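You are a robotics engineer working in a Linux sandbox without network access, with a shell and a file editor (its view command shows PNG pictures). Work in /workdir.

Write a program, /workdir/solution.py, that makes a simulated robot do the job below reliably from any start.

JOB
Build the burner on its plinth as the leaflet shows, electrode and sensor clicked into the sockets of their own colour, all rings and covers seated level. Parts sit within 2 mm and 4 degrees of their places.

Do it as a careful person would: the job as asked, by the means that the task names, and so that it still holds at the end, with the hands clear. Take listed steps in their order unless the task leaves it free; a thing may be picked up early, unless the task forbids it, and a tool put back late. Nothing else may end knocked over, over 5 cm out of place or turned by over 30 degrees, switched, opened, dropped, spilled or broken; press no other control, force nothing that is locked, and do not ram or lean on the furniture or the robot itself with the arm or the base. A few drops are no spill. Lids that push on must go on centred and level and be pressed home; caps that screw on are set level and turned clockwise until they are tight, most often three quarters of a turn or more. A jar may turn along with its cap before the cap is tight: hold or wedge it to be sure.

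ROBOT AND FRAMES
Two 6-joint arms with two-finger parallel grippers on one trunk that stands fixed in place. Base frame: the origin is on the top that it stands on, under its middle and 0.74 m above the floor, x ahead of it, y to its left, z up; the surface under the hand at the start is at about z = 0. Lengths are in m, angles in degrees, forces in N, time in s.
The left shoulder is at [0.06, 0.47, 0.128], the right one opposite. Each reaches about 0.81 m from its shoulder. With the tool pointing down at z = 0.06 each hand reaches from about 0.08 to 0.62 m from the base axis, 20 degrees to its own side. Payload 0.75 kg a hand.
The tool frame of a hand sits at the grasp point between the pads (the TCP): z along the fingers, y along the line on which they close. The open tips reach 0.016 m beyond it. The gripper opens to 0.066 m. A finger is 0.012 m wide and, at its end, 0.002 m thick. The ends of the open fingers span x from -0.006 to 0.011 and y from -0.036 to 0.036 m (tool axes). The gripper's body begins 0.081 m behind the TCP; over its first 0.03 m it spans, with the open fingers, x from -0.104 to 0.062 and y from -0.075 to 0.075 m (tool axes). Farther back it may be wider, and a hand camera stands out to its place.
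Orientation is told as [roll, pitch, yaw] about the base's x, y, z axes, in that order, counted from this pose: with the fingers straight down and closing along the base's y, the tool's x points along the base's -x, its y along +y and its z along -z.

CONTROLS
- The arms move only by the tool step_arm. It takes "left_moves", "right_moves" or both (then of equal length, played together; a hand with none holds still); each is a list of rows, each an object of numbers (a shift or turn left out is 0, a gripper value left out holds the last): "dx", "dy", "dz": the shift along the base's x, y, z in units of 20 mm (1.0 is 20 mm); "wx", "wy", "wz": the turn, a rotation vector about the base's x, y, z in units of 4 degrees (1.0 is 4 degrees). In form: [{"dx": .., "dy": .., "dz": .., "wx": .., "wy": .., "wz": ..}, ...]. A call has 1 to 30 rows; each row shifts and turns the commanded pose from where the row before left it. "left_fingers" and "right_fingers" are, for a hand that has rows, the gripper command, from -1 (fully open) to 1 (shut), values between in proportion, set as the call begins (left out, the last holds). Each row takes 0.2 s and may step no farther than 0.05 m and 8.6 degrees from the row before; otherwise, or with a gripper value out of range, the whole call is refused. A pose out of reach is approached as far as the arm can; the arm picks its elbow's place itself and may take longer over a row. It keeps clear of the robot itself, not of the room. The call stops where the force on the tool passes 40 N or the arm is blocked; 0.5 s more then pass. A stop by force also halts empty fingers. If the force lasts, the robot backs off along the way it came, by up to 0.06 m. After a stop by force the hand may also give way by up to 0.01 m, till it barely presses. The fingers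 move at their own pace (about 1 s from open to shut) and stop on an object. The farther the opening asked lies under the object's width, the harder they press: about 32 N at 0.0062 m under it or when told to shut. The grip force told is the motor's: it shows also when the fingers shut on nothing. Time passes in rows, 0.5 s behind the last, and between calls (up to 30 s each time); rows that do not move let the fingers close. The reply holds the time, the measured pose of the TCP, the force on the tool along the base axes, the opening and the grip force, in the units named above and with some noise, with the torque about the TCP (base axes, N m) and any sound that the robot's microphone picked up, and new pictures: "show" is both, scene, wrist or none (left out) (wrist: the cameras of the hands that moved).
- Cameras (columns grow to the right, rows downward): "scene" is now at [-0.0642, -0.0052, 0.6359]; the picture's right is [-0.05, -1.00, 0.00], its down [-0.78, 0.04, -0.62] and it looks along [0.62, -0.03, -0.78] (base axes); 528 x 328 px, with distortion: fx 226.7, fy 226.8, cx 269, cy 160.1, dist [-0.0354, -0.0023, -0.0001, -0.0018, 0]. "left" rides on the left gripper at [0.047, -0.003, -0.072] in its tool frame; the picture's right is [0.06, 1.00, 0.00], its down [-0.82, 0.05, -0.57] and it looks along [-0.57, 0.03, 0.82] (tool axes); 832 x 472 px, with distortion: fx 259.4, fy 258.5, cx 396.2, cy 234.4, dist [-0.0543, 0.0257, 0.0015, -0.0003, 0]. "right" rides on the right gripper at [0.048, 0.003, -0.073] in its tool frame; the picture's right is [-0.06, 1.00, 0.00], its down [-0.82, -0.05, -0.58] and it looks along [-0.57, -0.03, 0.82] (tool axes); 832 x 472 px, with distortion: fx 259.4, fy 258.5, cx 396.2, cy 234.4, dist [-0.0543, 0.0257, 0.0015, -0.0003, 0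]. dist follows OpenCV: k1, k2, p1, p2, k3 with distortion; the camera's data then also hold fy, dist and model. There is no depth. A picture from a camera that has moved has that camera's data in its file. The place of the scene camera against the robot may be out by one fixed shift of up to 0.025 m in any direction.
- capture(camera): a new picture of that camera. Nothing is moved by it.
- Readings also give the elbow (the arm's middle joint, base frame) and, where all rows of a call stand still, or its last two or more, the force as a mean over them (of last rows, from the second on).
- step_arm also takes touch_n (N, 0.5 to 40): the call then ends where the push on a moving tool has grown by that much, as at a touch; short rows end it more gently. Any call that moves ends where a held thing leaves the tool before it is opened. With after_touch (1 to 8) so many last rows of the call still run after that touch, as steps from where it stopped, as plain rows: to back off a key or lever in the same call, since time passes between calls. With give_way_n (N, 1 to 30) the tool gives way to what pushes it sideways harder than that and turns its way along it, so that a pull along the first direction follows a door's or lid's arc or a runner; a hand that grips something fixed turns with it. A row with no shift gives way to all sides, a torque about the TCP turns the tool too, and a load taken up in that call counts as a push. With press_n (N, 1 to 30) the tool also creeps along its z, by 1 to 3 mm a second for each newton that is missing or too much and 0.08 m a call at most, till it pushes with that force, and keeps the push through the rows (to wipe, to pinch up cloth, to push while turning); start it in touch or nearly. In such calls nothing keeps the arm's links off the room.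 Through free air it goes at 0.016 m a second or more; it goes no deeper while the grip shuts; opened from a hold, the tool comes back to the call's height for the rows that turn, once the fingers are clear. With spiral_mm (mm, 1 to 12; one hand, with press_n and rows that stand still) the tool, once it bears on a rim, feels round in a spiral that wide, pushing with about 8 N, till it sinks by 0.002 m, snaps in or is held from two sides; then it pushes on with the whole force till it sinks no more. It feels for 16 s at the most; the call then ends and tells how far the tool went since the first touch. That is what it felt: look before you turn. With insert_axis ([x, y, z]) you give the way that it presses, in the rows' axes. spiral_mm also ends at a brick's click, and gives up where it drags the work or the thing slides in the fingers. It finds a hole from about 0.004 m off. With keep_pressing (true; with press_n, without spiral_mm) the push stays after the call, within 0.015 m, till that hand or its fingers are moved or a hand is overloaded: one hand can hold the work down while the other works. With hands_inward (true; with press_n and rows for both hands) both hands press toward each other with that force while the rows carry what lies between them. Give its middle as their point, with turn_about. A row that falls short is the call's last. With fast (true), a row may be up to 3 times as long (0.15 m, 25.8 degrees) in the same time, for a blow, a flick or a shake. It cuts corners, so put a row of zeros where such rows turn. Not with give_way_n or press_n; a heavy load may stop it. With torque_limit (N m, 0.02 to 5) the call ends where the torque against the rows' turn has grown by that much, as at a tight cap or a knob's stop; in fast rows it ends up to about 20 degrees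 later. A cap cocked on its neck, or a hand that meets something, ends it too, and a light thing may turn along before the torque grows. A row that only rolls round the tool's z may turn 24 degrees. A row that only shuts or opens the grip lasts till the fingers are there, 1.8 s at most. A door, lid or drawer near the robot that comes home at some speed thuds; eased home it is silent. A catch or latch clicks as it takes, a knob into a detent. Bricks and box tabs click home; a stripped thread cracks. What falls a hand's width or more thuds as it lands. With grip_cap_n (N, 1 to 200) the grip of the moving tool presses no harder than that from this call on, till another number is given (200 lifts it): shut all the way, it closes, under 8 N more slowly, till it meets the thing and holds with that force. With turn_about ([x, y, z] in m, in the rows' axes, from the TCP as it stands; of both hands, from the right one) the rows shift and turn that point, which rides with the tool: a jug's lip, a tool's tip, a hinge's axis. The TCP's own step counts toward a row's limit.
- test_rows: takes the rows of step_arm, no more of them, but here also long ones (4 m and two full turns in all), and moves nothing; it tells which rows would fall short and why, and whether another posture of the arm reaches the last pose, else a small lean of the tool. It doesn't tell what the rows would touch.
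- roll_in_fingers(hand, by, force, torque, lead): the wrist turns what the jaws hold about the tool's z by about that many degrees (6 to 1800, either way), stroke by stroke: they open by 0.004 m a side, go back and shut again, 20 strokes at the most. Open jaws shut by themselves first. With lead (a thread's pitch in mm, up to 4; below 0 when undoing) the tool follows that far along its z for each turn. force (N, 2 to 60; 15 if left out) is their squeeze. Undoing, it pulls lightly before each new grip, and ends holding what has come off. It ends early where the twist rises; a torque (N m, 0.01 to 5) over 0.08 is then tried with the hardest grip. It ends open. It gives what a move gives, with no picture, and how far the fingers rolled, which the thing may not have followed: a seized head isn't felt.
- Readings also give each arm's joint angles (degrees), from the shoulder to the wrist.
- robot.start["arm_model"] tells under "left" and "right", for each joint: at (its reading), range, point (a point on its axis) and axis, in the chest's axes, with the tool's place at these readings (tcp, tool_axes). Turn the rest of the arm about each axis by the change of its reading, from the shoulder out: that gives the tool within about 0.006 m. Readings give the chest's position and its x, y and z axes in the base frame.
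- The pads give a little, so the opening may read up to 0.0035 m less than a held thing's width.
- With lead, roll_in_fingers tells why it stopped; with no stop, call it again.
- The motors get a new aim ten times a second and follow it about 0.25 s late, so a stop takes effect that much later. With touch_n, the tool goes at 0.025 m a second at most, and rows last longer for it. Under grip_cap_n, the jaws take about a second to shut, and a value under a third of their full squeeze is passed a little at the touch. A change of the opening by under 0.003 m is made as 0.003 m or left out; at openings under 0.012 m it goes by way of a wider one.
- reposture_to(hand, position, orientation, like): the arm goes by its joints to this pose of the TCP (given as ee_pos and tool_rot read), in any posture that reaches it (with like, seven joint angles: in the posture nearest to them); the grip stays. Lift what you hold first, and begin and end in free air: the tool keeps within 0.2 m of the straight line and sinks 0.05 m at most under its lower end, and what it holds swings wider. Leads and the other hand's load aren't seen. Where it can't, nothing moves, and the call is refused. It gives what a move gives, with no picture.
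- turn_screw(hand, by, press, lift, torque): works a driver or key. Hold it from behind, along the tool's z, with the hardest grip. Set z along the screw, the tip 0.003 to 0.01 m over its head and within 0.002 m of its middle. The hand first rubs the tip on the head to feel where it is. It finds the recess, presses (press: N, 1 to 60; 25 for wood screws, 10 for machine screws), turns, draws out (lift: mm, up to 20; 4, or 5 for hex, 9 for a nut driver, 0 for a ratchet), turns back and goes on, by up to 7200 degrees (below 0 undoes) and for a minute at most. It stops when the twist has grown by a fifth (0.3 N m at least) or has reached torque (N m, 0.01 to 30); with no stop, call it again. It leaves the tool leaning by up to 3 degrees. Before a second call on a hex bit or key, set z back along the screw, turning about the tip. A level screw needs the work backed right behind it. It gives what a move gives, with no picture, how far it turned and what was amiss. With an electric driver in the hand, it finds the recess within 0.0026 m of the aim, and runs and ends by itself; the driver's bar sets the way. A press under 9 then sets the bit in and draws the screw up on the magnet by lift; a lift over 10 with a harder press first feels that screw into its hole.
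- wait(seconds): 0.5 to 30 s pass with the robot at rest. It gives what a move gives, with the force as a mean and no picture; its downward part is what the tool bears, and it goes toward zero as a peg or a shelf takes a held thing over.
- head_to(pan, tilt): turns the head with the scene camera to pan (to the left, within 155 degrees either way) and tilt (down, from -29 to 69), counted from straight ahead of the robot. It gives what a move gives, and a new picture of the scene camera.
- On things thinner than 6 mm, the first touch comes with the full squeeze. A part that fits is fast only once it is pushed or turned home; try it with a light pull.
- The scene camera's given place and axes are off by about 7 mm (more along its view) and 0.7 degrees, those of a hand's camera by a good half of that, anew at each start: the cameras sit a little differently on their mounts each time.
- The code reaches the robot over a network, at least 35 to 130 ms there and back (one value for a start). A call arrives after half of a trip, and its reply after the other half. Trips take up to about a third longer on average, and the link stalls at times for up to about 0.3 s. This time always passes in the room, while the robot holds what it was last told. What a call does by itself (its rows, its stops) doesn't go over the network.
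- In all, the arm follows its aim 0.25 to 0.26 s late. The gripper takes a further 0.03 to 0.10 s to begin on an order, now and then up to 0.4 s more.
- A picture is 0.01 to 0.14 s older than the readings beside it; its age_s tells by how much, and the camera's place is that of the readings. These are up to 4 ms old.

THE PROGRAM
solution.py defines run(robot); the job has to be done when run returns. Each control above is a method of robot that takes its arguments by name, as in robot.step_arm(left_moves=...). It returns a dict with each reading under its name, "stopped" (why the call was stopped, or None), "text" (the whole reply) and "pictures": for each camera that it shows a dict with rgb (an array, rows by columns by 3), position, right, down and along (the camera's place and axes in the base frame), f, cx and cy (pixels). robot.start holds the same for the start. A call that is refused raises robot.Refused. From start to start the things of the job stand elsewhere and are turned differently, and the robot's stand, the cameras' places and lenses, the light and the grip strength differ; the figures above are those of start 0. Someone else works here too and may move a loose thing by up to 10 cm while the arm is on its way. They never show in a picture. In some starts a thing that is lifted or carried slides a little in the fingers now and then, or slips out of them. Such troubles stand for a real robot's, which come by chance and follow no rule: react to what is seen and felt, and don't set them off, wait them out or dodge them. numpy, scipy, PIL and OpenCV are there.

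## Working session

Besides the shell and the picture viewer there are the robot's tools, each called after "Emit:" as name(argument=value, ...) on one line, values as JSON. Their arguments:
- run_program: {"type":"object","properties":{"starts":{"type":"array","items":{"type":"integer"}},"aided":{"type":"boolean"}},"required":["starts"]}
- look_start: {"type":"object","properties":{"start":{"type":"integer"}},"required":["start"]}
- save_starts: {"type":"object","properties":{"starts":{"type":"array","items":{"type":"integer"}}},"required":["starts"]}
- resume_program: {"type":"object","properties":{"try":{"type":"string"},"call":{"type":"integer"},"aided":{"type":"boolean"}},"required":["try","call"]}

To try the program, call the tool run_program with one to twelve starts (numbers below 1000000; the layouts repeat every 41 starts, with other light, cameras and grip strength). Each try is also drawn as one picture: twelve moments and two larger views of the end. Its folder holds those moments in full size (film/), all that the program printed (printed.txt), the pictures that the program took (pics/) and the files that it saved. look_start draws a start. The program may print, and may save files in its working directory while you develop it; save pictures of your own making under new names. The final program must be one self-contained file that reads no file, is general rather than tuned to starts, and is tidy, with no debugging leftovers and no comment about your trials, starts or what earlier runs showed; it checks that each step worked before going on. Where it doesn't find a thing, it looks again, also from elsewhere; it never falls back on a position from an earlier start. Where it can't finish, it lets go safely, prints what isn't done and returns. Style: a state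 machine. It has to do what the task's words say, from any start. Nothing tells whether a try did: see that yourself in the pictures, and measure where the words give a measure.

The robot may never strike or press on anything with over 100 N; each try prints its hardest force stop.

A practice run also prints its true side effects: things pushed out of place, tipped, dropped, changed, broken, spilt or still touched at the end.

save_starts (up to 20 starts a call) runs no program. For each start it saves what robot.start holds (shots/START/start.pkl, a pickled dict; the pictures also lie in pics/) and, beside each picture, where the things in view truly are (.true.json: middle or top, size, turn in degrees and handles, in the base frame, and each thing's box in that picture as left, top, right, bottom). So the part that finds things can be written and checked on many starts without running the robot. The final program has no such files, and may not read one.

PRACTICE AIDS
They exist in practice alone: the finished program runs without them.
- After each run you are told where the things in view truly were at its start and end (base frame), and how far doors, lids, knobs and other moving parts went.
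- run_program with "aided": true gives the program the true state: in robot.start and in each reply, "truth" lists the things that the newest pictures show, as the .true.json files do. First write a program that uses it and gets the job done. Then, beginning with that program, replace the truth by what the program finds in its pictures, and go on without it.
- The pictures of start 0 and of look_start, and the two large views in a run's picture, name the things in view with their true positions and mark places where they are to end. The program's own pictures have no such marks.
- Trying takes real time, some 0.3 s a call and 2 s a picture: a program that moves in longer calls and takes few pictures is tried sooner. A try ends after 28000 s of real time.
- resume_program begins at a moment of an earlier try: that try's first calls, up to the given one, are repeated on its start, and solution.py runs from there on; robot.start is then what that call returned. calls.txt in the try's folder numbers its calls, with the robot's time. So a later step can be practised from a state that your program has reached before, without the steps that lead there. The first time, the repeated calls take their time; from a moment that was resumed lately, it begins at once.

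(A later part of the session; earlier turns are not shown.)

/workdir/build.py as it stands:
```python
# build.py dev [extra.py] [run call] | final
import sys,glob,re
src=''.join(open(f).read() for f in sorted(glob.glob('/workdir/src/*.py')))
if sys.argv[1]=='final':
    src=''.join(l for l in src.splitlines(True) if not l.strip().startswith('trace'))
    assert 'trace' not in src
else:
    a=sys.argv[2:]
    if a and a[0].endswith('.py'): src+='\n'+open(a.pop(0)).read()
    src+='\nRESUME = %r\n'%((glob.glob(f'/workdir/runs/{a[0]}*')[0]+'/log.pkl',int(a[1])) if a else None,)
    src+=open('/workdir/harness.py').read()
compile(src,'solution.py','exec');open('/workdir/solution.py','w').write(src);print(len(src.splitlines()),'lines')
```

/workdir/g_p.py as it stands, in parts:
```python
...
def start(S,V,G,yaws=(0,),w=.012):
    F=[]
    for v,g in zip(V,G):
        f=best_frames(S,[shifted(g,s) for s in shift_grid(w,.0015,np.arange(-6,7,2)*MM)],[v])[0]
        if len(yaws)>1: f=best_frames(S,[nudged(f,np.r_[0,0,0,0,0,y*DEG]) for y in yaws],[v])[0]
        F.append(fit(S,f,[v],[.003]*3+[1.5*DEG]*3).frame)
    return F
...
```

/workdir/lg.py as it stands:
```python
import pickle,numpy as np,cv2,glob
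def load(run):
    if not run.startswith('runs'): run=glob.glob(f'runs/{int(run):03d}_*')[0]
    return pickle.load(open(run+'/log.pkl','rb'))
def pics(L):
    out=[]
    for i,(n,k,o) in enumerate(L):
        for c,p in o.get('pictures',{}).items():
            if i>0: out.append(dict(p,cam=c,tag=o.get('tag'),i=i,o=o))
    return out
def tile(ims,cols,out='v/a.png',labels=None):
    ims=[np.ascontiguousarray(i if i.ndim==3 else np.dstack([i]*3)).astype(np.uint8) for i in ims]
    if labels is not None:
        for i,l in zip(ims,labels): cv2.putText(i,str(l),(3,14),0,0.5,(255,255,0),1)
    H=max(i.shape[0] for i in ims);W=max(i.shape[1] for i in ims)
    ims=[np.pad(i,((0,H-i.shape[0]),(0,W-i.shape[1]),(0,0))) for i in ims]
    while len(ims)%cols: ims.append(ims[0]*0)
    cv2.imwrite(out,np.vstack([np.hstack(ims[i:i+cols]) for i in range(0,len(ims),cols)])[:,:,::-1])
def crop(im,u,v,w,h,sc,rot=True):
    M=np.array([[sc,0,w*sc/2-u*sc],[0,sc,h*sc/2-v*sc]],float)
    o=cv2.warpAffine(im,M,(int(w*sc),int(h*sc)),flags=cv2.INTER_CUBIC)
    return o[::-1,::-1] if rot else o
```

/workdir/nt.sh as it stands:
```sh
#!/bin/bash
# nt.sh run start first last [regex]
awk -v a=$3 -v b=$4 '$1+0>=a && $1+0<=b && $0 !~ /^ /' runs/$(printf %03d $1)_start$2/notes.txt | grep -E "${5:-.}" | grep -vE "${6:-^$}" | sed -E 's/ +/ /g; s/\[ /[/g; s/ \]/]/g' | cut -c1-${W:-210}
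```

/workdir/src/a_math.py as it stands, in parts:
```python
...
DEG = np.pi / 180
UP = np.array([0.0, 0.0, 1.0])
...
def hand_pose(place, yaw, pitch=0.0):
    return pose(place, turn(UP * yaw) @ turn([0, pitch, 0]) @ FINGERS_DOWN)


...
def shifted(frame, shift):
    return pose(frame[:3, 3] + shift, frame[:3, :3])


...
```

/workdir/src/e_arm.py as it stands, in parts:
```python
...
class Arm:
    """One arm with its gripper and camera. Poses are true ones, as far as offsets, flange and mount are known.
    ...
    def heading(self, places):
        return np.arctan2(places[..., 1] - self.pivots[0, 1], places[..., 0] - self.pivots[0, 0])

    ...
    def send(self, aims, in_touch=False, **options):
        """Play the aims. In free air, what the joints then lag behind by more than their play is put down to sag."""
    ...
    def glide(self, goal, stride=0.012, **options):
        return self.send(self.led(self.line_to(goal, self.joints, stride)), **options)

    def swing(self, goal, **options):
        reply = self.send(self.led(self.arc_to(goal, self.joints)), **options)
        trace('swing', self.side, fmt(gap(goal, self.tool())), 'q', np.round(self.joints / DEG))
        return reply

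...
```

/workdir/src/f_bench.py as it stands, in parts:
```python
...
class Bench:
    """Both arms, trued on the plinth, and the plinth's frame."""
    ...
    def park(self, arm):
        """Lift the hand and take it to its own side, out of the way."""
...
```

```bash
cd /workdir && cat > ex12.py <<'E'
def run(robot):
    b=Bench(robot)
    for a in b.arms: b.park(a)
    arm=b.arms[1];p=np.array([.32,-.03,.12]);h=arm.heading(p);goal=hand_pose(p,h,-12*DEG)
    arm.swing(shifted(goal,UP*.05));arm.glide(goal);q0=arm.aim.copy();R=[];rng=np.random.default_rng(int(abs(robot.start['left_ee_pos'][0])*1e4))
    def go(aims): arm.send(aims,in_touch=True)
    V={'a':(.8,[0]),'b':(1.5,[.5,0]),'c':(1.5,[.8,.6,.4,.2,0]),'d':(2.5,[.67,.33,0]),'e':(1.5,[.55,.25,.08,0]),'f':(1.5,[.9,.8,.7,.6,.5,.4,.3,.2,.1,0])}
    for name,(H,ramp) in V.items():
        for j in (3,4) if name not in 'bc' else (0,2,3,4):
            e=np.eye(6)[j]*DEG*(.5 if j==0 else 1)
            for k in range(7):
                t=q0+e*rng.uniform(-.5,.5);before=arm.joints
                go([(arm.aim+t-e*H)/2,t-e*H]);go([t-e*H*s for s in ramp]);R.append(((name,j),t,arm.joints,before))
    S=Arm.SHOULDER*DEG;e=np.array([0,0,0,1,1,0])*DEG
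    for k in range(12):
        go([q0-S*2,q0-S*4,q0-S*4]);go([q0-S*3,q0-S*2,q0-S]);t=q0-S
        go([t-e*.75,t-e*1.5]);go([t-e*1.5*s for s in (.67,.33,0)])
        if k%2: t=t-e*.2;go([t])
        before=arm.joints
        n=(8,8,3,3)[k%4];go([t+S*1.5*(i+1)/n for i in range(n)]);R.append((('dip',k%4),t,arm.joints,before))
    pickle.dump(R,open('fr.pkl','wb'))
E
python3 build.py dev ex12.py; for s in 0 6 14; do echo == $s; ./nt.sh 18 $s 0 2000 'TROUBLE|verify [0-9]|last look|inspect [0-9]|!!' | head -34; done
```

```text
1656 lines
== 0
75 140.6 inspect 0.52 [1.28 0.27] [-0.142 0.405 2.626] [0.439 -0.378 0.015] 1.2
80 147.0 last look 0.55 [1.95 0.28] [0.4 0.1 -0.1][0.12 -0.3 0.]
159 242.4 verify 0.54 [1.04 0.22] [0.3 -0.4 -0.5][-0.5 -0.37 -0.]
165 251.4 inspect 0.47 [0.67 0.65] [-0.278 0.718 1.255] [0.379 -0.378 0.014] 1.1
170 259.0 last look 0.55 [0.87 0.63] [0.9 0.4 -0.1][0.12 0.08 0.]
271 378.8 verify 0.54 [0.72 0.49] [0.4 -0.2 -0.3][-0.26 -0.39 0.]
280 391.3 inspect 0.42 [1.08 0.53] [-0.931 -1.981 -1.584] [0.154 0.085 0.001] 0.4
285 397.9 last look 0.21 [0.93 0.57] [-1. -0.4 -0.][-0.12 0.04 -0.]
285 397.9 TROUBLE it was moved
321 465.1 inspect 0.38 [1.06 0.53] [-0.823 -2.342 -1.186] [0.155 0.085 0.001] 0.3
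326 471.7 last look 0.14 [0.73 0.59] [-0.9 -0.5 -0.2][-0.09 -0.2 0.]
326 471.7 TROUBLE it was moved
362 538.4 inspect 0.47 [1.06 0.51] [-1.28 -1.884 -1.256] [0.154 0.085 0.001] 0.2
367 545.0 last look 0.16 [0.81 0.58] [-0.7 -0.9 -0.][-0.33 -0.24 0.]
367 545.0 TROUBLE it was moved
403 611.6 inspect 0.46 [1.06 0.51] [-1.113 -1.71 -1.022] [0.155 0.085 0.001] 0.3
408 618.1 last look 0.15 [0.81 0.59] [-1. -0.5 -0.1][-0.29 -0.16 0.]
408 618.1 TROUBLE it was moved
444 683.9 inspect 0.38 [1.07 0.52] [-1.471 -0.688 -1.272] [0.154 0.087 0.001] 2.3
449 689.7 last look 0.17 [0.76 0.57] [-0.6 -0.6 0.2][-0.46 -0.09 0.]
449 689.7 TROUBLE it was moved
485 754.3 inspect 0.34 [1.07 0.53] [-1.165 -2.237 -0.795] [0.154 0.086 0.001] 0.4
490 760.9 last look 0.15 [0.82 0.58] [-0.6 -0. -0.3][0.08 -0.26 -0.]
490 760.9 TROUBLE it was moved
526 827.3 inspect 0.45 [1.05 0.51] [-0.91 -1.436 -0.546] [0.155 0.086 0.001] 0.2
531 834.4 last look 0.22 [0.91 0.57] [-0.9 -0.9 -0.2][-0.31 0.11 -0.]
531 834.4 TROUBLE it was moved
567 902.1 inspect 0.35 [1.03 0.52] [-0.986 -1.856 -0.691] [0.154 0.086 0.002] 0.5
572 908.9 last look 0.19 [0.83 0.57] [-0.7 -0.4 -0.4][-0.22 -0.5 0.]
572 908.9 TROUBLE it was moved
608 975.6 inspect 0.38 [1.02 0.52] [-1.357 -2.12 -1.38] [0.154 0.086 0.001] 0.8
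613 982.2 last look 0.17 [0.78 0.58] [-0.4 -0.7 0.][-0.58 -0.28 0.]
613 982.2 TROUBLE it was moved
== 6
75 143.9 inspect 0.45 [1.29 0.28] [-0.87 -0.254 1.306] [0.437 -0.436 0.015] 0.5
80 150.2 last look 0.43 [1.41 0.3] [0.6 -0.4 -0.1][-0.52 -0.64 -0.01]
108 187.4 !! stopped in row 3 (right hand): the force on the tool passed its limit at 46 N (the readings are from after the stop); the commanded pose is now the measured one []
144 228.5 verify 0.48 [0.99 0.22] [-0.7 0.3 -0.1][0.49 1.71 0.]
150 237.7 inspect 0.41 [0.77 0.62] [0.138 -1.296 0.504] [0.377 -0.434 0.014] 1.7
155 244.6 last look 0.46 [0.78 0.66] [0.3 0.2 -0.2][0.07 -0.35 0.]
240 343.7 verify 0.37 [0.76 0.48] [-0.5 0.2 -1.9][0.48 0.94 0.]
247 357.1 inspect 0.23 [1.08 0.15] [7.888 4.147 5.339] [0.32 -0.047 0.05] 87.9
247 357.1 TROUBLE it is not where it was seen
279 424.5 inspect 0.22 [1.35 0.47] [2.84 -2.538 4.303] [0.392 -0.436 0.028] 92.8
279 424.5 TROUBLE it is not where it was seen
312 490.0 inspect 0.22 [0.93 0.21] [8.445 4.301 1.556] [0.352 -0.029 0.049] 94.1
312 490.0 TROUBLE it is not where it was seen
344 557.6 inspect 0.2 [1. 0.21] [-3.695 -2.792 10.706] [0.324 -0.085 0.074] 91.4
344 557.6 TROUBLE it is not where it was seen
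376 624.6 inspect 0.21 [1.22 0.16] [8.351 -10.322 4.955] [0.322 -0.068 0.057] 95.9
376 624.6 TROUBLE it is not where it was seen
409 691.2 inspect 0.0 [2.47 0.11] [3.16 0.388 12.362] [0.234 -0.12 0.046] 94.3
409 691.2 TROUBLE it is not where it was seen
443 759.4 inspect 0.4 [0.89 0.36] [3.5 7.994 -5.077] [0.232 0.083 0.01] 0.6
448 765.8 last look 0.53 [0.81 0.39] [0.5 -0. 0.2][0.07 -0.18 -0.]
501 827.8 verify 0.57 [0.84 0.22] [0.5 -0.5 -0.9][-0.91 0.14 0.]
508 840.8 inspect 0.47 [1.17 0.18] [0.935 7.335 0.393] [0.425 0.147 0.013] 0.7
513 847.6 last look 0.56 [1.37 0.18] [1.1 -0.6 0.4][0.9 0.23 0.41]
553 897.1 verify 0.41 [1.12 0.14] [-0.9 -0.2 -0.][0.03 -1.03 0.35]
559 906.9 inspect 0.37 [0.84 0.67] [-0.605 -0.401 2.231] [0.338 0.358 0.012] 11.1
564 914.3 last look 0.32 [0.92 0.67] [1.3 0.3 0.2][-0.49 -1.11 0.22]
646 1010.5 verify 0.39 [0.82 0.53] [0.9 1.3 0.2][-0.87 0.06 0.]
653 1023.4 inspect 0.45 [0.4 0.22] [-0.392 0.099 0.951] [0.35 -0.338 0.013] 0.3
658 1030.5 last look 0.45 [0.55 0.21] [-0.4 -0.3 0.1][0.27 -0.05 -0.]
720 1101.9 verify 0.46 [0.41 0.22] [0.5 -0.4 -0.3][0.02 -0.49 -0.]
726 1111.8 inspect 0.47 [0.73 0.67] [-3.486 4.163 6.485] [0.398 -0.51 0.009] 18.3
731 1119.0 last look 0.48 [0.64 0.68] [0. -0.1 -0.1][-0.37 0.11 0.03]
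785 1184.6 verify 0.45 [0.72 0.47] [-0.2 0.2 0.8][-0.73 -1.97 0.03]
== 14
72 130.6 inspect 0.54 [1.21 0.28] [1.034 0.591 -1.519] [0.437 -0.486 0.011] 0.9
77 136.1 last look 0.51 [1.17 0.3] [0. -0.3 -0.1][-0.17 0.04 0.]
168 243.4 verify 0.5 [0.89 0.21] [-0.5 0.1 -0.4][0.1 1.15 0.]
174 252.6 inspect 0.53 [0.73 0.66] [0.779 0.278 -1.355] [0.377 -0.487 0.011] 0.2
179 258.3 last look 0.45 [0.76 0.66] [0.2 -0.2 -0.1][-0.07 -0.14 -0.]
248 339.5 verify 0.52 [0.71 0.49] [-0.4 0.3 -1.3][0.02 0.3 -0.]
255 346.1 inspect 0.63 [0.9 0.39] [-0.085 0.282 0.353] [0.148 -0.182 0.] 0.7
260 351.8 last look 0.66 [0.89 0.47] [0.2 0.3 -0.][-0.13 -0.35 0.]
299 398.8 verify 0.7 [0.76 0.2] [0.5 0. -1.6][-0.07 -0.08 -0.]
305 407.5 inspect 0.61 [1.05 0.17] [-1.389 -0.647 -0.488] [0.352 0.095 0.012] 0.2
310 414.6 last look 0.64 [1.15 0.21] [0.5 0.2 0.3][0.03 -0.16 0.01]
320 426.6 !! None ['right hand out of reach, approached as far as the arm can: row 7 (row 7: the arm is stretched; short by 0.005 m and 0.0 degrees)']
320 426.6 TROUBLE the arm was stopped on its way
367 494.9 verify 0.49 [1.03 0.16] [0.5 -0.4 0.6][-0.2 -0.12 -0.19]
374 507.0 inspect 0.39 [0.82 0.63] [-0.014 -0.056 0.363] [0.288 0.318 0.011] 11.0
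379 516.4 last look 0.32 [0.92 0.67] [-0.2 -0. 0.2][0.25 -0.85 0.16]
479 635.3 verify 0.44 [0.87 0.55] [-0.1 -0.4 0.1][-0.04 0.75 0.]
486 647.9 inspect 0.52 [0.4 0.22] [0.102 0.325 1.477] [0.384 -0.339 0.012] 0.1
491 654.0 last look 0.48 [0.65 0.21] [-0.1 -0. 0.1][-0.13 0.16 0.]
546 716.3 verify 0.54 [0.36 0.21] [0.2 -1.4 0.2][-0.08 -0.34 0.]
552 727.3 inspect 0.53 [0.69 0.62] [0.456 -0.074 -0.868] [0.21 -0.492 0.012] 0.2
557 734.1 last look 0.49 [0.71 0.63] [0.1 0.1 0.2][-0.01 0.37 -0.]
612 801.8 verify 0.59 [0.62 0.52] [-0.5 0.6 0.3][-0.91 0.04 -0.01]
618 811.0 inspect 0.55 [0.37 0.24] [0.268 0.765 0.571] [0.199 -0.339 0.012] 1.8
623 817.4 last look 0.03 [0.86 0.2] [0.1 -0.6 -0.][0.08 0.02 -0.]
623 817.4 TROUBLE it was moved
656 861.9 inspect 0.54 [0.37 0.2] [0.639 0.519 -0.399] [0.293 -0.322 0.012] 1.7
661 868.0 last look 0.48 [0.29 0.25] [-0.1 -0. 0.3][-0.11 0.16 0.]
706 919.3 verify 0.41 [0.35 0.24] [0.3 0.8 -0.6][-3.26 -1.89 -0.02]
711 925.2 last look 0.38 [0.33 0.25] [0.4 0.2 0.7][0.57 -1.35 0.01]
754 973.6 verify 0.4 [0.37 0.23] [0.1 0.6 -0.6][-4. -1.7 -0.02]
759 979.5 last look 0.38 [0.3 0.26] [0.5 -0. 0.6][0.6 -1.33 -0.]
796 1020.8 verify 0.38 [0.36 0.24] [0.1 1.5 -0.5][-3.12 -1.96 -0.02]
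801 1027.2 last look 0.34 [0.27 0.28] [0.1 0.4 0.5][0.66 -0.75 -0.01]
```

Emit:
run_program(starts=[34,6,14])

```text
start 34: the program ran to its end; ended at 361 s after 294 calls; force stops 0; side effects: none; picture: runs/019_start34/film.png
truly, at the start (base frame, m): burner plinth middle [0.3, -0.02, 0.023], turned -90.0 degrees; mixing tube middle [0.152, 0.089, 0.017], turned -50.0 degrees; spoked burner head middle [0.41, 0.2, 0.023], turned -50.0 degrees; brass flame ring middle [0.351, 0.407, 0.018], turned 146.0 degrees; black cover ring middle [0.38, -0.277, 0.019], turned -32.0 degrees; small brass crown middle [0.464, -0.467, 0.01], turned -81.0 degrees; small black cover middle [0.152, -0.268, 0.008], turned 161.0 degrees; spark electrode middle [0.435, -0.385, 0.036], turned -90.0 degrees; flame sensor middle [0.375, -0.385, 0.036], turned -90.0 degrees; burner parts board middle [0.34, -0.3, 0.012], turned -90.0 degrees; burner ring board middle [0.34, 0.26, 0.006], turned -90.0 degrees; burner leaflet middle [0.613, -0.035, 0.133], turned -89.0 degrees
truly, at the end (base frame, m): burner plinth middle [0.3, -0.02, 0.023], turned -90.0 degrees; mixing tube middle [0.152, 0.089, 0.017], turned -50.0 degrees; spoked burner head middle [0.41, 0.2, 0.023], turned -50.0 degrees; brass flame ring middle [0.351, 0.407, 0.018], turned 146.0 degrees; black cover ring middle [0.38, -0.277, 0.019], turned -32.0 degrees; small brass crown middle [0.464, -0.467, 0.01], turned -81.0 degrees; small black cover middle [0.152, -0.268, 0.008], turned 161.0 degrees; spark electrode middle [0.435, -0.385, 0.036], turned -90.0 degrees; flame sensor middle [0.375, -0.385, 0.036], turned -90.0 degrees; burner leaflet middle [0.613, -0.035, 0.133],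 turned -89.0 degrees; burner parts board middle [0.34, -0.3, 0.012], turned -90.0 degrees; burner ring board middle [0.34, 0.26, 0.006], turned -90.0 degrees

start 6: the program ran to its end; ended at 346 s after 294 calls; force stops 0; side effects: none; picture: runs/019_start6/film.png
truly, at the start (base frame, m): burner plinth middle [0.303, -0.061, 0.023], turned -91.0 degrees; mixing tube middle [0.212, 0.082, 0.029], turned -157.0 degrees; spoked burner head middle [0.41, 0.15, 0.023], turned -50.0 degrees; brass flame ring middle [0.324, 0.361, 0.018], turned -21.0 degrees; black cover ring middle [0.344, -0.333, 0.019], turned 94.0 degrees; small brass crown middle [0.397, -0.506, 0.016], turned -146.0 degrees; small black cover middle [0.169, -0.291, 0.01], turned -62.0 degrees; flame sensor middle [0.373, -0.428, 0.036], turned -90.0 degrees; burner ring board middle [0.34, 0.21, 0.006], turned -90.0 degrees; burner parts board middle [0.338, -0.344, 0.012], turned -90.0 degrees
truly, at the end (base frame, m): burner plinth middle [0.303, -0.061, 0.023], turned -91.0 degrees; mixing tube middle [0.212, 0.082, 0.029], turned -157.0 degrees; spoked burner head middle [0.41, 0.15, 0.023], turned -50.0 degrees; brass flame ring middle [0.324, 0.361, 0.018], turned -21.0 degrees; black cover ring middle [0.344, -0.333, 0.019], turned 94.0 degrees; small brass crown middle [0.397, -0.506, 0.016], turned -146.0 degrees; small black cover middle [0.169, -0.291, 0.01], turned -62.0 degrees; flame sensor middle [0.373, -0.428, 0.036], turned -90.0 degrees; burner ring board middle [0.34, 0.21, 0.006], turned -90.0 degrees; burner leaflet middle [0.617, -0.116, 0.133], turned -88.0 degrees; burner parts board middle [0.338, -0.344, 0.012], turned -90.0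 degrees

start 14: the program ran to its end; ended at 347 s after 294 calls; force stops 0; side effects: none; picture: runs/019_start14/film.png
truly, at the start (base frame, m): burner plinth middle [0.3, -0.12, 0.023], turned -90.0 degrees; mixing tube middle [0.147, -0.18, 0.017], turned -159.0 degrees; spoked burner head middle [0.351, 0.097, 0.023], turned -158.0 degrees; brass flame ring middle [0.285, 0.32, 0.018], turned 127.0 degrees; black cover ring middle [0.382, -0.337, 0.019], turned -2.0 degrees; small brass crown middle [0.208, -0.49, 0.022], turned -57.0 degrees; small black cover middle [0.198, -0.337, 0.02], turned 24.0 degrees; spark electrode middle [0.435, -0.485, 0.036], turned -90.0 degrees; flame sensor middle [0.375, -0.485, 0.036], turned -90.0 degrees; burner parts board middle [0.34, -0.4, 0.012], turned -90.0 degrees; burner leaflet middle [0.616, -0.138, 0.133], turned -89.0 degrees; burner ring board middle [0.31, 0.166, 0.006], turned -94.0 degrees
truly, at the end (base frame, m): burner plinth middle [0.3, -0.12, 0.023], turned -90.0 degrees; mixing tube middle [0.147, -0.18, 0.017], turned -159.0 degrees; spoked burner head middle [0.351, 0.097, 0.023], turned -158.0 degrees; brass flame ring middle [0.285, 0.32, 0.018], turned 127.0 degrees; black cover ring middle [0.382, -0.337, 0.019], turned -2.0 degrees; small brass crown middle [0.208, -0.49, 0.022], turned -57.0 degrees; small black cover middle [0.198, -0.337, 0.02], turned 24.0 degrees; spark electrode middle [0.435, -0.485, 0.036], turned -90.0 degrees; flame sensor middle [0.375, -0.485, 0.036], turned -90.0 degrees; burner ring board middle [0.31, 0.166, 0.006], turned -94.0 degrees; burner leaflet middle [0.616, -0.138, 0.133], turned -89.0 degrees; burner parts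 board middle [0.34, -0.4, 0.012], turned -90.0 degrees
```

```bash
cd /workdir && cat > t16.py <<'E'
from dv import *
import collections
np.set_printoptions(linewidth=220)
D=collections.defaultdict(list)
for st in (34,6,14):
    R=pickle.load(open(f'runs/019_start{st}/fr.pkl','rb'))
    for tag in dict.fromkeys(r[0] for r in R):
        S=[r for r in R if r[0]==tag]
        D[tag].append((np.array([(r[2]-r[1])/DEG for r in S]),np.array([(r[2]-r[3])/DEG for r in S])))
for tag,v in D.items():
    if tag[0]!='dip':
        j=tag[1];print(tag,'mean',np.array([a[:,j].mean() for a,_ in v]),'sd',np.array([a[:,j].std(ddof=1) for a,_ in v]),'others rms',np.sqrt(np.mean([b[1:]**2 for _,b in v],(0,1)))*(np.arange(6)!=j))
    else:
        B=np.vstack([b for _,b in v]);print(tag,'moved mean',B.mean(0),'sd',B.std(0))
E
python3 t16.py; ./nt.sh 18 6 785 2000 'TROUBLE|verify [0-9]|last look|inspect [0-9]|!!' | head -20;  ./nt.sh 18 34 0 2000 'verify [0-9]|last look|inspect [0-9]|!!|^[0-9. ]* in '
```

```text
('a', 3) mean [-0.21 -0.46 -0.31] sd [0.17 0.07 0.09] others rms [0.02 0.03 0.04 0.   0.05 0.11]
('a', 4) mean [-0.85 -0.84 -0.76] sd [0.26 0.21 0.19] others rms [0.03 0.03 0.04 0.11 0.   0.04]
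('b', 0) mean [-0.13 -0.15 -0.  ] sd [0.05 0.05 0.02] others rms [0.   0.03 0.05 0.06 0.04 0.1 ]
('b', 2) mean [-0.1   0.25  0.42] sd [0.22 0.2  0.13] others rms [0.02 0.02 0.   0.13 0.12 0.05]
('b', 3) mean [-0.3  -0.7  -0.36] sd [0.12 0.06 0.05] others rms [0.02 0.02 0.07 0.   0.15 0.11]
('b', 4) mean [-0.71 -0.84 -1.3 ] sd [0.21 0.15 0.19] others rms [0.02 0.02 0.07 0.07 0.   0.05]
('c', 0) mean [ 0.   -0.05  0.03] sd [0.02 0.07 0.1 ] others rms [0.   0.03 0.11 0.11 0.19 0.09]
('c', 2) mean [-0.29 -0.06  0.51] sd [0.13 0.17 0.17] others rms [0.02 0.02 0.   0.12 0.09 0.07]
('c', 3) mean [-0.32 -0.64 -0.34] sd [0.2  0.12 0.14] others rms [0.03 0.03 0.07 0.   0.14 0.13]
('c', 4) mean [-0.46 -0.69 -1.29] sd [0.18 0.19 0.15] others rms [0.02 0.03 0.05 0.15 0.   0.11]
('d', 3) mean [-0.49 -1.   -0.7 ] sd [0.11 0.09 0.13] others rms [0.03 0.02 0.05 0.   0.07 0.11]
('d', 4) mean [-0.57 -0.51 -1.33] sd [0.11 0.22 0.25] others rms [0.03 0.02 0.04 0.07 0.   0.05]
('e', 3) mean [-0.44 -1.01 -0.62] sd [0.08 0.11 0.15] others rms [0.02 0.02 0.04 0.   0.13 0.11]
('e', 4) mean [-0.53 -0.81 -1.33] sd [0.16 0.13 0.16] others rms [0.02 0.02 0.07 0.1  0.   0.08]
('f', 3) mean [-0.32 -0.88 -0.17] sd [0.06 0.07 0.17] others rms [0.05 0.03 0.1  0.   0.16 0.14]
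('f', 4) mean [-0.02 -0.11 -1.43] sd [0.19 0.23 0.08] others rms [0.05 0.03 0.07 0.15 0.   0.1 ]
('dip', 0) moved mean [ 0.01  1.28  0.05  0.13  0.15 -0.  ] sd [0.02 0.17 0.05 0.15 0.21 0.04]
('dip', 1) moved mean [-0.    1.19  0.07  0.02 -0.23 -0.02] sd [0.04 0.14 0.15 0.06 0.2  0.05]
('dip', 2) moved mean [0.02 1.23 0.05 0.16 0.12 0.02] sd [0.02 0.1  0.06 0.15 0.21 0.03]
('dip', 3) moved mean [ 0.01  1.23  0.02 -0.14 -0.1   0.06] sd [0.01 0.09 0.07 0.14 0.18 0.05]
785 1184.6 verify 0.45 [0.72 0.47] [-0.2 0.2 0.8][-0.73 -1.97 0.03]
792 1192.6 inspect 0.52 [0.53 0.22] [-0.885 0.361 1.104] [0.179 -0.29 0.001] 14.1
797 1202.3 last look 0.45 [0.35 0.34] [0.5 0.3 0.1][0.2 -0.47 0.06]
829 1242.3 verify 0.33 [0.41 0.24] [0.4 -2.2 -0.5][-4.28 0.25 0.04]
834 1248.6 last look 0.21 [0.38 0.25] [-0.3 0.3 0.1][0.28 -0.26 -0.02]
834 1248.6 TROUBLE it was moved
867 1297.1 inspect 0.09 [0.94 0.18] [-1.775 4.205 4.409] [0.278 -0.069 0.041] 23.5
867 1297.1 TROUBLE it is not where it was seen
900 1348.5 inspect 0.28 [0.59 0.27] [-5.531 4.815 4.963] [0.31 -0.093 0.053] 0.5
905 1356.6 last look 0.15 [0.81 0.18] [-0.5 0. -0.][-0.09 -0.22 -0.]
905 1356.6 TROUBLE it was moved
938 1405.4 inspect 0.28 [0.65 0.28] [-7.161 4.844 -2.997] [0.309 -0.089 0.051] 10.0
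943 1413.0 last look 0.05 [0.91 0.18] [-0.1 0.6 0.][-0.17 -0.07 0.01]
943 1413.0 TROUBLE it was moved
976 1461.6 inspect 0.16 [0.48 0.26] [8.787 8.444 44.401] [0.301 -0.055 0.082] 22.3
976 1461.6 TROUBLE it is not where it was seen
1008 1510.9 inspect 0.34 [0.41 0.24] [-0.547 -1.106 2.643] [0.321 -0.052 0.068] 19.6
1013 1517.7 last look 0.23 [0.62 0.24] [0.2 -0.5 -0.1][-0.08 0.01 -0.01]
1048 1557.3 verify 0.35 [0.41 0.24] [0.7 -1.9 -0.2][-4.48 -1.06 0.01]
1053 1563.7 last look 0.21 [0.37 0.25] [-0.2 0.1 -0.1][0.14 -0.3 -0.01]
75 140.2 inspect 0.56 [1.21 0.25] [0.236 0.179 -1.583] [0.441 -0.382 0.011] 0.5
80 146.2 last look 0.5 [1.58 0.27] [0.3 -0.1 0.1][-0.29 -0.02 0.]
206 297.4 verify 0.47 [0.96 0.2] [0.6 0.1 -1.][-0.06 -1.9 0.]
212 306.9 inspect 0.5 [0.64 0.67] [-0.077 0.679 -2.234] [0.38 -0.382 0.01] 0.6
217 312.9 last look 0.5 [0.85 0.65] [0.9 0. 0.][-0.14 0.09 0.]
284 393.3 verify 0.58 [0.81 0.45] [-0.6 0.4 -0.9][0.3 0.68 -0.01]
293 403.3 inspect 0.46 [1.34 0.46] [-0.45 -4.503 -5.85] [0.151 0.087 -0.006] 6.1
298 410.4 last look 0.19 [0.97 0.54] [-0.5 -0.7 0.3][0.04 0.05 0.01]
334 476.1 inspect 0.43 [1.32 0.44] [-0.163 -3.049 -5.591] [0.152 0.088 -0.005] 7.3
339 482.6 last look 0.26 [0.82 0.52] [0. -0.8 0.3][-0.17 0.21 0.01]
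371 523.2 in [0. 1. 7.2][2.99 -3.46 0.25]
401 557.8 in [0.8 0.5 -2.2][-0.67 0.19 -0.54]
411 568.8 verify 0.69 [0.96 0.17] [0.6 0. 0.7][2.8 -6.33 -0.]
417 580.5 last look 0.66 [0.85 0.19] [0.1 0.5 0.2][-0.14 -0.17 0.01]
443 611.7 in [0.8 -0.1 -1.7][0.14 -0.58 0.38]
453 623.9 verify 0.71 [0.82 0.18] [0.1 0.1 -1.9][-0.03 0.23 -0.]
458 630.1 last look 0.67 [0.83 0.2] [-0.4 0. 0.3][-0.05 0.11 0.]
479 654.7 in [0.6 -0.1 -1.2][-0.43 -0.22 -0.17]
489 666.2 verify 0.69 [0.78 0.19] [-0.5 0.7 -1.9][0.29 0.61 0.]
494 672.2 last look 0.71 [0.85 0.22] [-0.5 0.1 0.3][-0.45 0.29 0.]
525 709.3 in [-0.7 0.7 0.1][0.7 1.26 -0.19]
535 721.5 verify 0.66 [0.8 0.19] [-0.1 -0.4 -1.5][-0.3 0.45 0.]
542 734.8 inspect 0.6 [1.1 0.17] [-0.381 0.544 0.773] [0.407 0.204 0.012] 0.3
547 741.9 last look 0.63 [1.33 0.19] [0.2 0.2 0.2][0.24 -0.04 0.16]
577 782.6 in [-0.6 -0.5 1.6][0.54 0.17 -1.08]
587 793.5 verify 0.57 [1.23 0.15] [-0.3 -0.4 0.6][-0.36 -0.16 -0.02]
593 804.3 inspect 0.46 [0.86 0.69] [0.335 -0.26 -0.365] [0.345 0.409 0.011] 11.1
598 812.1 last look 0.44 [0.74 0.68] [0.1 0.1 0.3][-0.65 -0.47 0.1]
636 860.7 in [-1.2 -0.5 6.8][-0.83 0.19 0.58]
651 878.1 in [0.3 -1.2 2.3][-0.73 0.92 0.14]
661 889.2 verify 0.39 [0.93 0.53] [0.1 -1.2 0.4][0.25 0.63 -0.]
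668 902.6 inspect 0.47 [0.39 0.21] [0.001 0.229 0.018] [0.384 -0.275 0.011] 0.4
673 909.4 last look 0.41 [0.7 0.18] [-0.5 -0.1 0.5][0.05 0.58 0.]
696 938.2 in [0.5 -0.4 -1.][0.51 -0.11 -0.25]
706 949.2 verify 0.56 [0.41 0.2] [0.9 -0.5 -0.][-0.04 0.09 0.]
712 959.5 inspect 0.45 [0.73 0.72] [0.274 -0.476 -1.685] [0.471 -0.464 -0.001] 0.8
717 968.2 last look 0.59 [0.67 0.78] [-0.4 0.4 0.3][0.23 0.47 0.01]
739 997.8 in [0.8 1.3 6.3][-0.22 -0.77 0.23]
749 1010.7 in [-0.3 -0.2 0.2][-0.79 -0.65 -0.19]
759 1022.8 verify 0.56 [0.66 0.52] [-1.1 0.1 -0.1][-0.8 -0.52 -0.01]
766 1031.0 inspect 0.53 [0.64 0.23] [-0.165 0.642 -0.202] [0.156 -0.268 0.001] 0.6
771 1037.6 last look 0.49 [0.39 0.24] [-0.2 -0. -0.][-0.8 0.72 0.]
795 1066.5 in [2. 0.4 5.1][-0.52 -1.05 0.41]
828 1105.5 in [0.9 -0.3 -0.5][-0.12 0.7 0.51]
838 1116.8 verify 0.47 [0.43 0.21] [0.7 -0.7 -0.6][-2.75 -1.38 -0.02]
843 1123.2 last look 0.37 [0.4 0.21] [-0.3 0.3 0.3][0.29 -0.62 -0.]
878 1164.5 in [1.6 0.1 -0.][-0.5 -1.92 0.38]
888 1175.8 verify 0.48 [0.42 0.22] [1.1 -0.1 -0.6][-1.85 -1.48 0.]
```

```bash
cd /workdir && ./nt.sh 18 6 95 144 'aligned|inserted|nudged|pressed|felt|!!|heard|relaxed|let go| == ' ; for s in 0 14; do echo; ./nt.sh 18 $s 95 300 'aligned|inserted|nudged|pressed|felt|!!|heard|dipped' | sed -E 's/\]\[[^]]*\]/]/' | awk '{$2="";printf "%s; ", $0; if ($3=="aligned") printf "\n"}'; done
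```

```text
96 174.2 == align spark electrode
108 187.4 heard ['heard: snap']
108 187.4 !! stopped in row 3 (right hand): the force on the tool passed its limit at 46 N (the readings are from after the stop); the commanded pose is now the measured one []
133 216.0 aligned [7.4 -3.1 -5.9][-0.66 -2.7 -1.69]
133 216.0 == insert spark electrode
134 217.1 inserted [7.6 -3.1 -5.9][-0.71 -2.82 -1.67] [-3.1 2.6 3.3]
134 217.1 == click spark electrode
134 217.1 == release spark electrode
135 218.1 relaxed [7.7 -3. -5.9][-0.63 -2.94 -1.73] [-7.3 -13.1 -6.7]
136 219.1 let go [6.5 -3.3 -5.3][-0.6 -2.75 -1.71] [-3.2 -6.1 -1.1]
138 222.6 == verify spark electrode
144 228.5 == choose spark electrode
144 228.5 == inspect flame sensor

122  aligned [0.6 -0.5 17.1]; 
123  inserted [-0.8 0.7 9.2] [-3.9 -5.3 4.8]; 124  nudged [-0. 0.6 8.6] [-3.9 -4.2 5.6]; 125  nudged [0.3 0.2 7.6] [-2.5 -3.7 7.3]; 144  aligned [-1. 0.9 9.6]; 
145  inserted [-0.4 -0.2 7.7] [-2.6 -4.2 7.1]; 146  nudged [-1.2 0.4 1.3] [-0.2 -1.1 5.4]; 147  nudged [-1.2 0.4 1.2] [3.3 5. 10.7]; 148  pressed [-1.3 0.3 1.2] [0.5 -0.1 11.2]; 149  heard ['heard: snap']; 149  pressed [-1. -0.1 -0.3] [6.4 7.5 16.8]; 197  aligned [0.5 0.6 17.3]; 
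198  inserted [-0.2 1.4 8.5] [-2.2 -4.6 6.5]; 199  nudged [-0.2 1.3 8.5] [1.2 2.1 11.3]; 200  nudged [-0.2 1.2 8.4] [-3.3 -5.1 11.2]; 217  aligned [0.4 -0.6 14.7]; 
218  inserted [-0.6 0.7 10.] [-2.9 -5.9 0.2]; 219  nudged [-0.9 0.7 8.1] [-1.8 -3.9 4.8]; 220  nudged [-0.6 0.5 7.8] [0.3 -0.3 7.8]; 253  aligned [0.3 -0.2 9.]; 
254  inserted [0.4 0.1 5.9] [-3.3 -6.2 5.4]; 255  nudged [0.4 0.1 2.7] [0.5 0.9 5.]; 256  nudged [0.1 0.3 -0.3] [1.2 4.6 5.5]; 257  pressed [0.1 0.2 -0.5] [2. 5.5 10.6]; 258  pressed [0.1 0.2 -0.6] [1.2 0.6 11.3]; 259  pressed [0. 0.2 -0.7] [4.1 9.1 20.3]; 260  pressed [0.2 0.2 -0.8] [1.5 3.7 17.8]; 261  heard ['heard: snap']; 261  pressed [-0.2 0.4 -2.8] [5.3 9.5 20.9]; 
109  aligned [-0.9 0.3 15.8]; 
110  inserted [0.4 -0.1 8.6] [-3.1 -2.4 4.2]; 111  nudged [0.2 -0.2 8.2] [0.3 1.2 6.5]; 112  nudged [0.5 -0.6 5.3] [-1.8 -2.4 2.4]; 134  heard ['heard: snap']; 157  aligned [-0.6 0.4 -1.]; 
158  inserted [-0.5 0.3 -1.] [4.2 7.7 10.7]; 215  aligned [-0.6 0.7 13.8]; 
216  inserted [1.5 -0.8 8.2] [-7. -8.3 10.1]; 217  nudged [1.1 -0.5 8.1] [0.1 -0.8 16.5]; 218  nudged [0.9 -0.4 8.] [-2.8 -3.2 16.9]; 231  aligned [-0.3 0.1 11.2]; 
232  inserted [-0.1 -0.1 7.1] [-1.3 -1.1 11.3]; 233  nudged [-0.9 0.3 5.7] [0.5 1. 9.1]; 234  nudged [0.3 -0.8 -0.5] [4.2 5.3 5.5]; 235  pressed [0.3 -0.7 -0.7] [2.7 5. 9.5]; 236  pressed [0.3 -0.8 -0.9] [5.2 7. 12.5]; 237  pressed [0.6 -0.9 -1.] [-1.6 -1.7 13.1]; 238  heard ['heard: snap']; 238  pressed [0.2 -0.4 -2.1] [5.2 8.3 20.]; 285  aligned [-1.1 1.1 17.2]; 
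286  inserted [0.3 -0.6 7.9] [-3.7 -4.8 5.4]; 287  nudged [0.6 -0.2 3.1] [-1.8 -2. 1.7]; 288  nudged [0.7 -0.5 2.] [0.6 1.8 4.4]; 
```

```bash
cd /workdir && cat > sh.py <<'E'
# sh.py run:start:first:last ... [cols] : overlays drawn by the program between these calls
import sys,pickle,glob,numpy as np,cv2
from lg import tile,crop
A=sys.argv[1:];cols=int(A.pop()) if ':' not in A[-1] else 5;W=1700//cols;ims=[];lab=[]
for spec in A:
    r,st,a,b=map(int,spec.split(':'));d=f'runs/{r:03d}_start{st}';L=pickle.load(open(d+'/log.pkl','rb'));D=pickle.load(open(d+'/drawn.pkl','rb'))
    for call,side,pts,c,r in D:
        if a<=call<=b:
            w=2*r*1.15;sc=W/w;im=L[call][2]['pictures'][side]['rgb']
            im=np.ascontiguousarray((255*(crop(np.float32(im),*c,w,w,sc,False).clip(0,255)/255)**.65).astype(np.uint8))
            for p in pts: cv2.circle(im,tuple(int(x) for x in (p-c+w/2)*sc*16),12,(0,255,255),-1,cv2.LINE_AA,4)
            ims.append(im[::-1,::-1]);lab.append(f'{st}:{call}')
    del L
tile(ims,cols,labels=lab)
E
python3 sh.py 18:0:274:285 18:34:286:298 18:6:438:448 18:14:700:711 5
```

```text
(no output)
```

View /workdir/v/a.png

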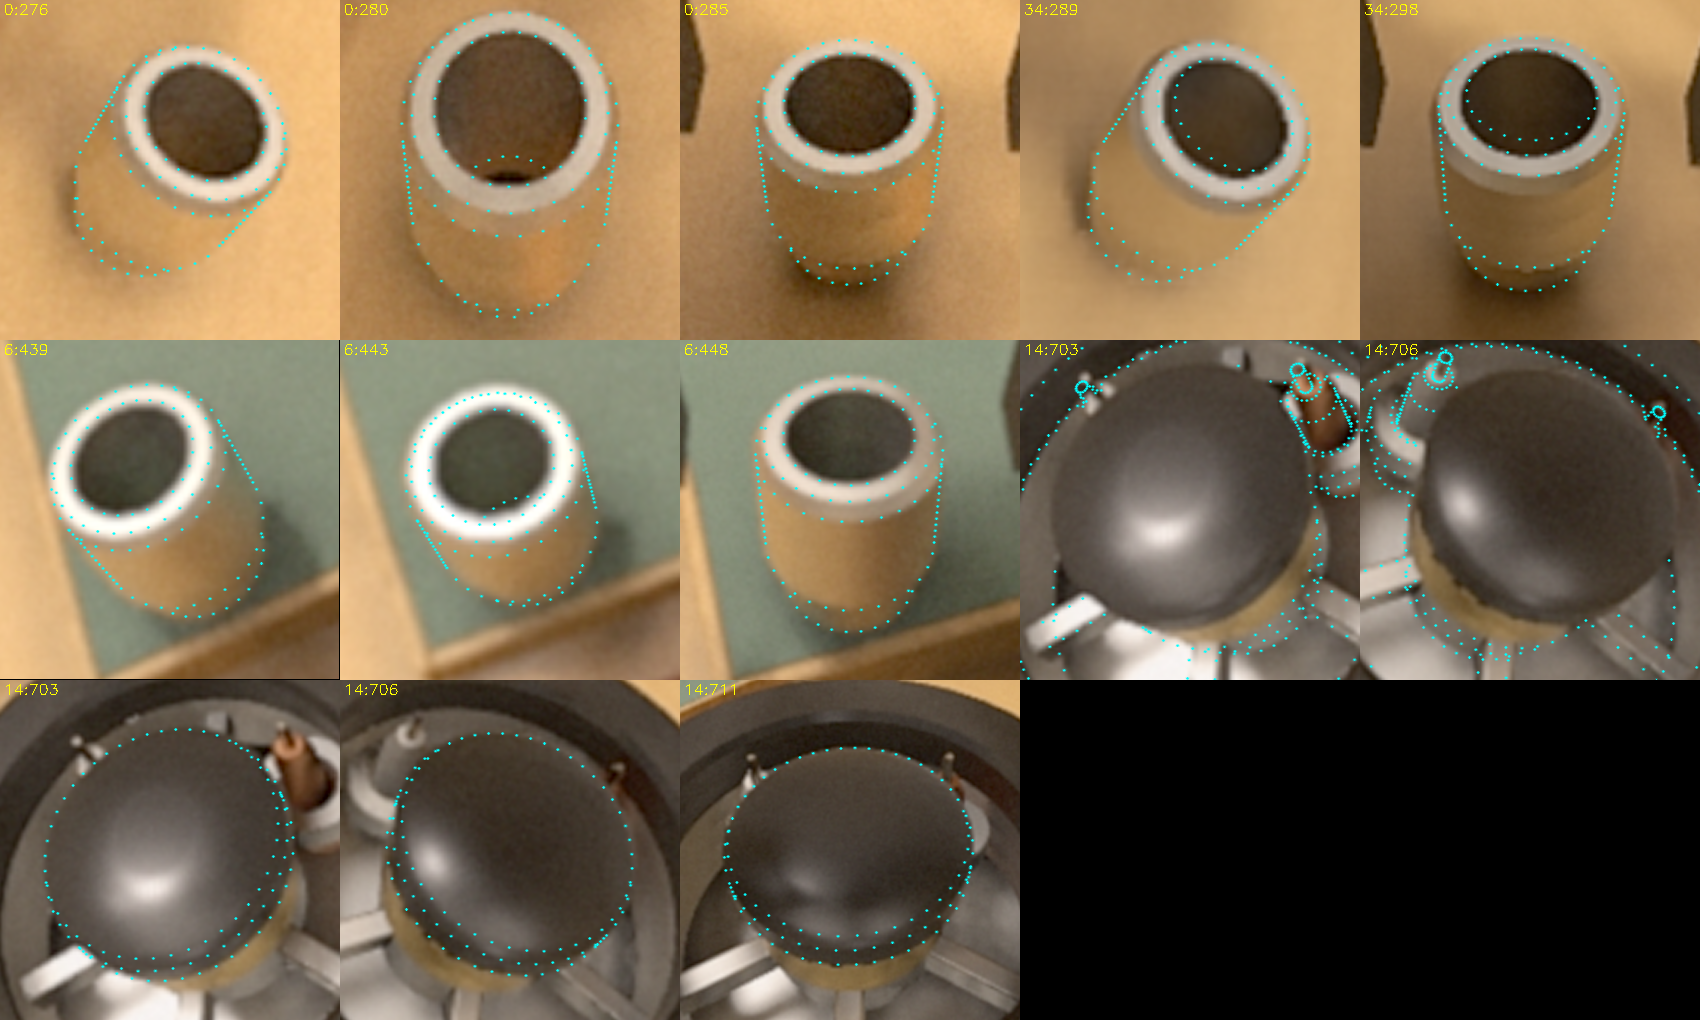

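```bash
cd /workdir && for s in 0 6 14 34; do W=300 ./nt.sh 18 $s 36 50 'adjust' | tail -1;  W=300 ./nt.sh 18 $s 60 75 'search|find plinth' | sed 's/array//; s/search//' | cut -d' ' -f3- | tr '\n' ';'; echo; done; cat t9.py | head -30; ls cal; cat lg.py | head -40
```

```text
41 72.0 adjust [0.336 -0.026] -0.49 [-0.77 1.21 -1.07 -2.03 4.02 -1.66] [-0.5 -0.1 -1.3][0.18 -0.03 0.02] [-0.56 -0.34 -0.15 3.98 -0.99 -0.26] [-0.4 -0.4 0.2][-0.41 -0.05 -0.] 
find plinth 0.56 [-0.4 0.5 0.9][0.03 -0. 0.07]; black ring 0.61 (([0.413, -0.282, 0.019]), 1); spoked head 0.39 (([0.468, 0.296, 0.021]), 3); brass ring 0.44 (([0.299, 0.318, 0.023]), 1); black cover 0.51 (([0.252, -0.235, 0.02]), 5); brass crown 0.54 (([0.379, -0.474, 0.01]), 1); mixing tube 0.47 (([0.155, 0.087, 0.019]), 0); spark electrode 0.37 (([0.439, -0.378, 0.035]), 0); flame sensor 0.46 (([0.379, -0.379, 0.035]), 1);
41 70.5 adjust [0.319 -0.064] -2.46 [-1.73 0.32 -0.93 3.99 -2.23 0.13] [-1.2 0.8 -0.4][0.67 0.08 -0.] [-2.73 -0.58 0.35 3.57 -1.24 -1.47] [-0.4 -0.2 0.2][-0.31 -0.11 -0.02] 
find plinth 0.36 [-2.3 0.7 -0.][0.14 0.1 -0.2]; black ring 0.52 (([0.351, -0.338, 0.018]), 1); spoked head 0.26 (([0.422, 0.145, 0.023]), 6); brass ring 0.28 (([0.338, 0.358, 0.018]), 10); black cover 0.51 (([0.177, -0.291, 0.008]), 10); brass crown 0.42 (([0.401, -0.516, 0.012]), 17); mixing tube 0.34 (([0.311, -0.069, 0.045]), 9); spark electrode 0.35 (([0.438, -0.435, 0.036]), 0); flame sensor 0.32 (([0.377, -0.433, 0.036]), 2);
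39 66.5 adjust [0.301 -0.121] 0.03 [-0.31 -0.24 0.27 1.43 -1.26 -0.28] [-0.5 0.2 0.3][0.14 -0.06 0.] [0.82 0.26 -0.15 -2.37 -0.56 4.22] [-0.4 0.1 0.][-0.07 -0.08 0.03] 
find plinth 0.56 [-0.1 0.3 -0.3][0.15 -0.04 -0.1]; black ring 0.62 (([0.384, -0.339, 0.017]), 1); spoked head 0.52 (([0.353, 0.096, 0.024]), 0); brass ring 0.51 (([0.288, 0.319, 0.017]), 11); black cover 0.59 (([0.199, -0.339, 0.019]), 4); brass crown 0.58 (([0.209, -0.492, 0.022]), 1); mixing tube 0.4 (([0.149, -0.182, 0.017]), 2); spark electrode 0.47 (([0.437, -0.487, 0.035]), 0); flame sensor 0.36 (([0.376, -0.487, 0.035]), 0);
41 71.4 adjust [0.301 -0.018] 0.84 [-1.48 -0.26 0.31 1.83 1.87 1.01] [-0.3 0.4 0.3][0.36 -0.2 -0.01] [0.91 0.55 -0.68 -1.18 -1.02 -1.04] [-0.2 0.1 0.1][-0.04 -0.02 -0.01] 
find plinth 0.61 [-1. -0. -0.][0.01 0.14 -0.06]; black ring 0.62 (([0.384, -0.275, 0.018]), 1); spoked head 0.57 (([0.407, 0.203, 0.023]), 0); brass ring 0.53 (([0.344, 0.41 , 0.019]), 11); black cover 0.66 (([0.156, -0.269, 0.007]), 2); brass crown 0.59 (([0.471, -0.464, 0.01]), 1); mixing tube 0.58 (([0.15 , 0.09 , 0.017]), 1); spark electrode 0.43 (([0.441, -0.382, 0.035]), 1); flame sensor 0.52 (([0.381, -0.383, 0.035]), 1);
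from dv import *
import dv
NM={'spoked head':'spoked burner head','brass ring':'brass flame ring','black ring':'black cover ring','brass crown':'small brass crown','black cover':'small black cover'}
for st in map(int,sys.argv[1:]):
    b,V,L=bench(14,st);S=[v for v in V if abs(v.frame[1,3])>.22];T=truth0(st);t=time.time()
    b.views=[v for v in V if v not in S];tb=Table(b);tb.assign_sockets();tb.find_fixtures(S);FOUND.clear();tb.search_all(S)
    print('start',st,round(time.time()-t,1),tb.parts[0].seat)
    for p in tb.parts:
        tr=T.get(NM.get(p.name,p.name));F=sorted([f for f in FOUND if f[0] is p],key=lambda f:-f[1].match)
        if p.frame is None: print('  ',p.name,'NONE');continue
        far=[f for f in F if np.linalg.norm(p.middle(f[1].frame)-p.middle())>.02]
        print('  ',p.name.ljust(16),None if tr is None else (np.round((p.middle()-tr['centre'])/MM),tr['tilt']),round(tilt_of(p.frame)/DEG),'m %.2f'%F[0][1].match,F[0][1].count,F[0][1].tint,len(F),'next',[(round(float(f[1].match),2),np.round(p.middle(f[1].frame)/MM).tolist()) for f in far[:2]])
0.pkl
14.pkl
16.pkl
17.pkl
18.pkl
20.pkl
23.pkl
34.pkl
6.pkl
import pickle,numpy as np,cv2,glob
def load(run):
    if not run.startswith('runs'): run=glob.glob(f'runs/{int(run):03d}_*')[0]
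    return pickle.load(open(run+'/log.pkl','rb'))
def pics(L):
    out=[]
    for i,(n,k,o) in enumerate(L):
        for c,p in o.get('pictures',{}).items():
            if i>0: out.append(dict(p,cam=c,tag=o.get('tag'),i=i,o=o))
    return out
def tile(ims,cols,out='v/a.png',labels=None):
    ims=[np.ascontiguousarray(i if i.ndim==3 else np.dstack([i]*3)).astype(np.uint8) for i in ims]
    if labels is not None:
        for i,l in zip(ims,labels): cv2.putText(i,str(l),(3,14),0,0.5,(255,255,0),1)
    H=max(i.shape[0] for i in ims);W=max(i.shape[1] for i in ims)
    ims=[np.pad(i,((0,H-i.shape[0]),(0,W-i.shape[1]),(0,0))) for i in ims]
    while len(ims)%cols: ims.append(ims[0]*0)
    cv2.imwrite(out,np.vstack([np.hstack(ims[i:i+cols]) for i in range(0,len(ims),cols)])[:,:,::-1])
def crop(im,u,v,w,h,sc,rot=True):
    M=np.array([[sc,0,w*sc/2-u*sc],[0,sc,h*sc/2-v*sc]],float)
    o=cv2.warpAffine(im,M,(int(w*sc),int(h*sc)),flags=cv2.INTER_CUBIC)
    return o[::-1,::-1] if rot else o
```

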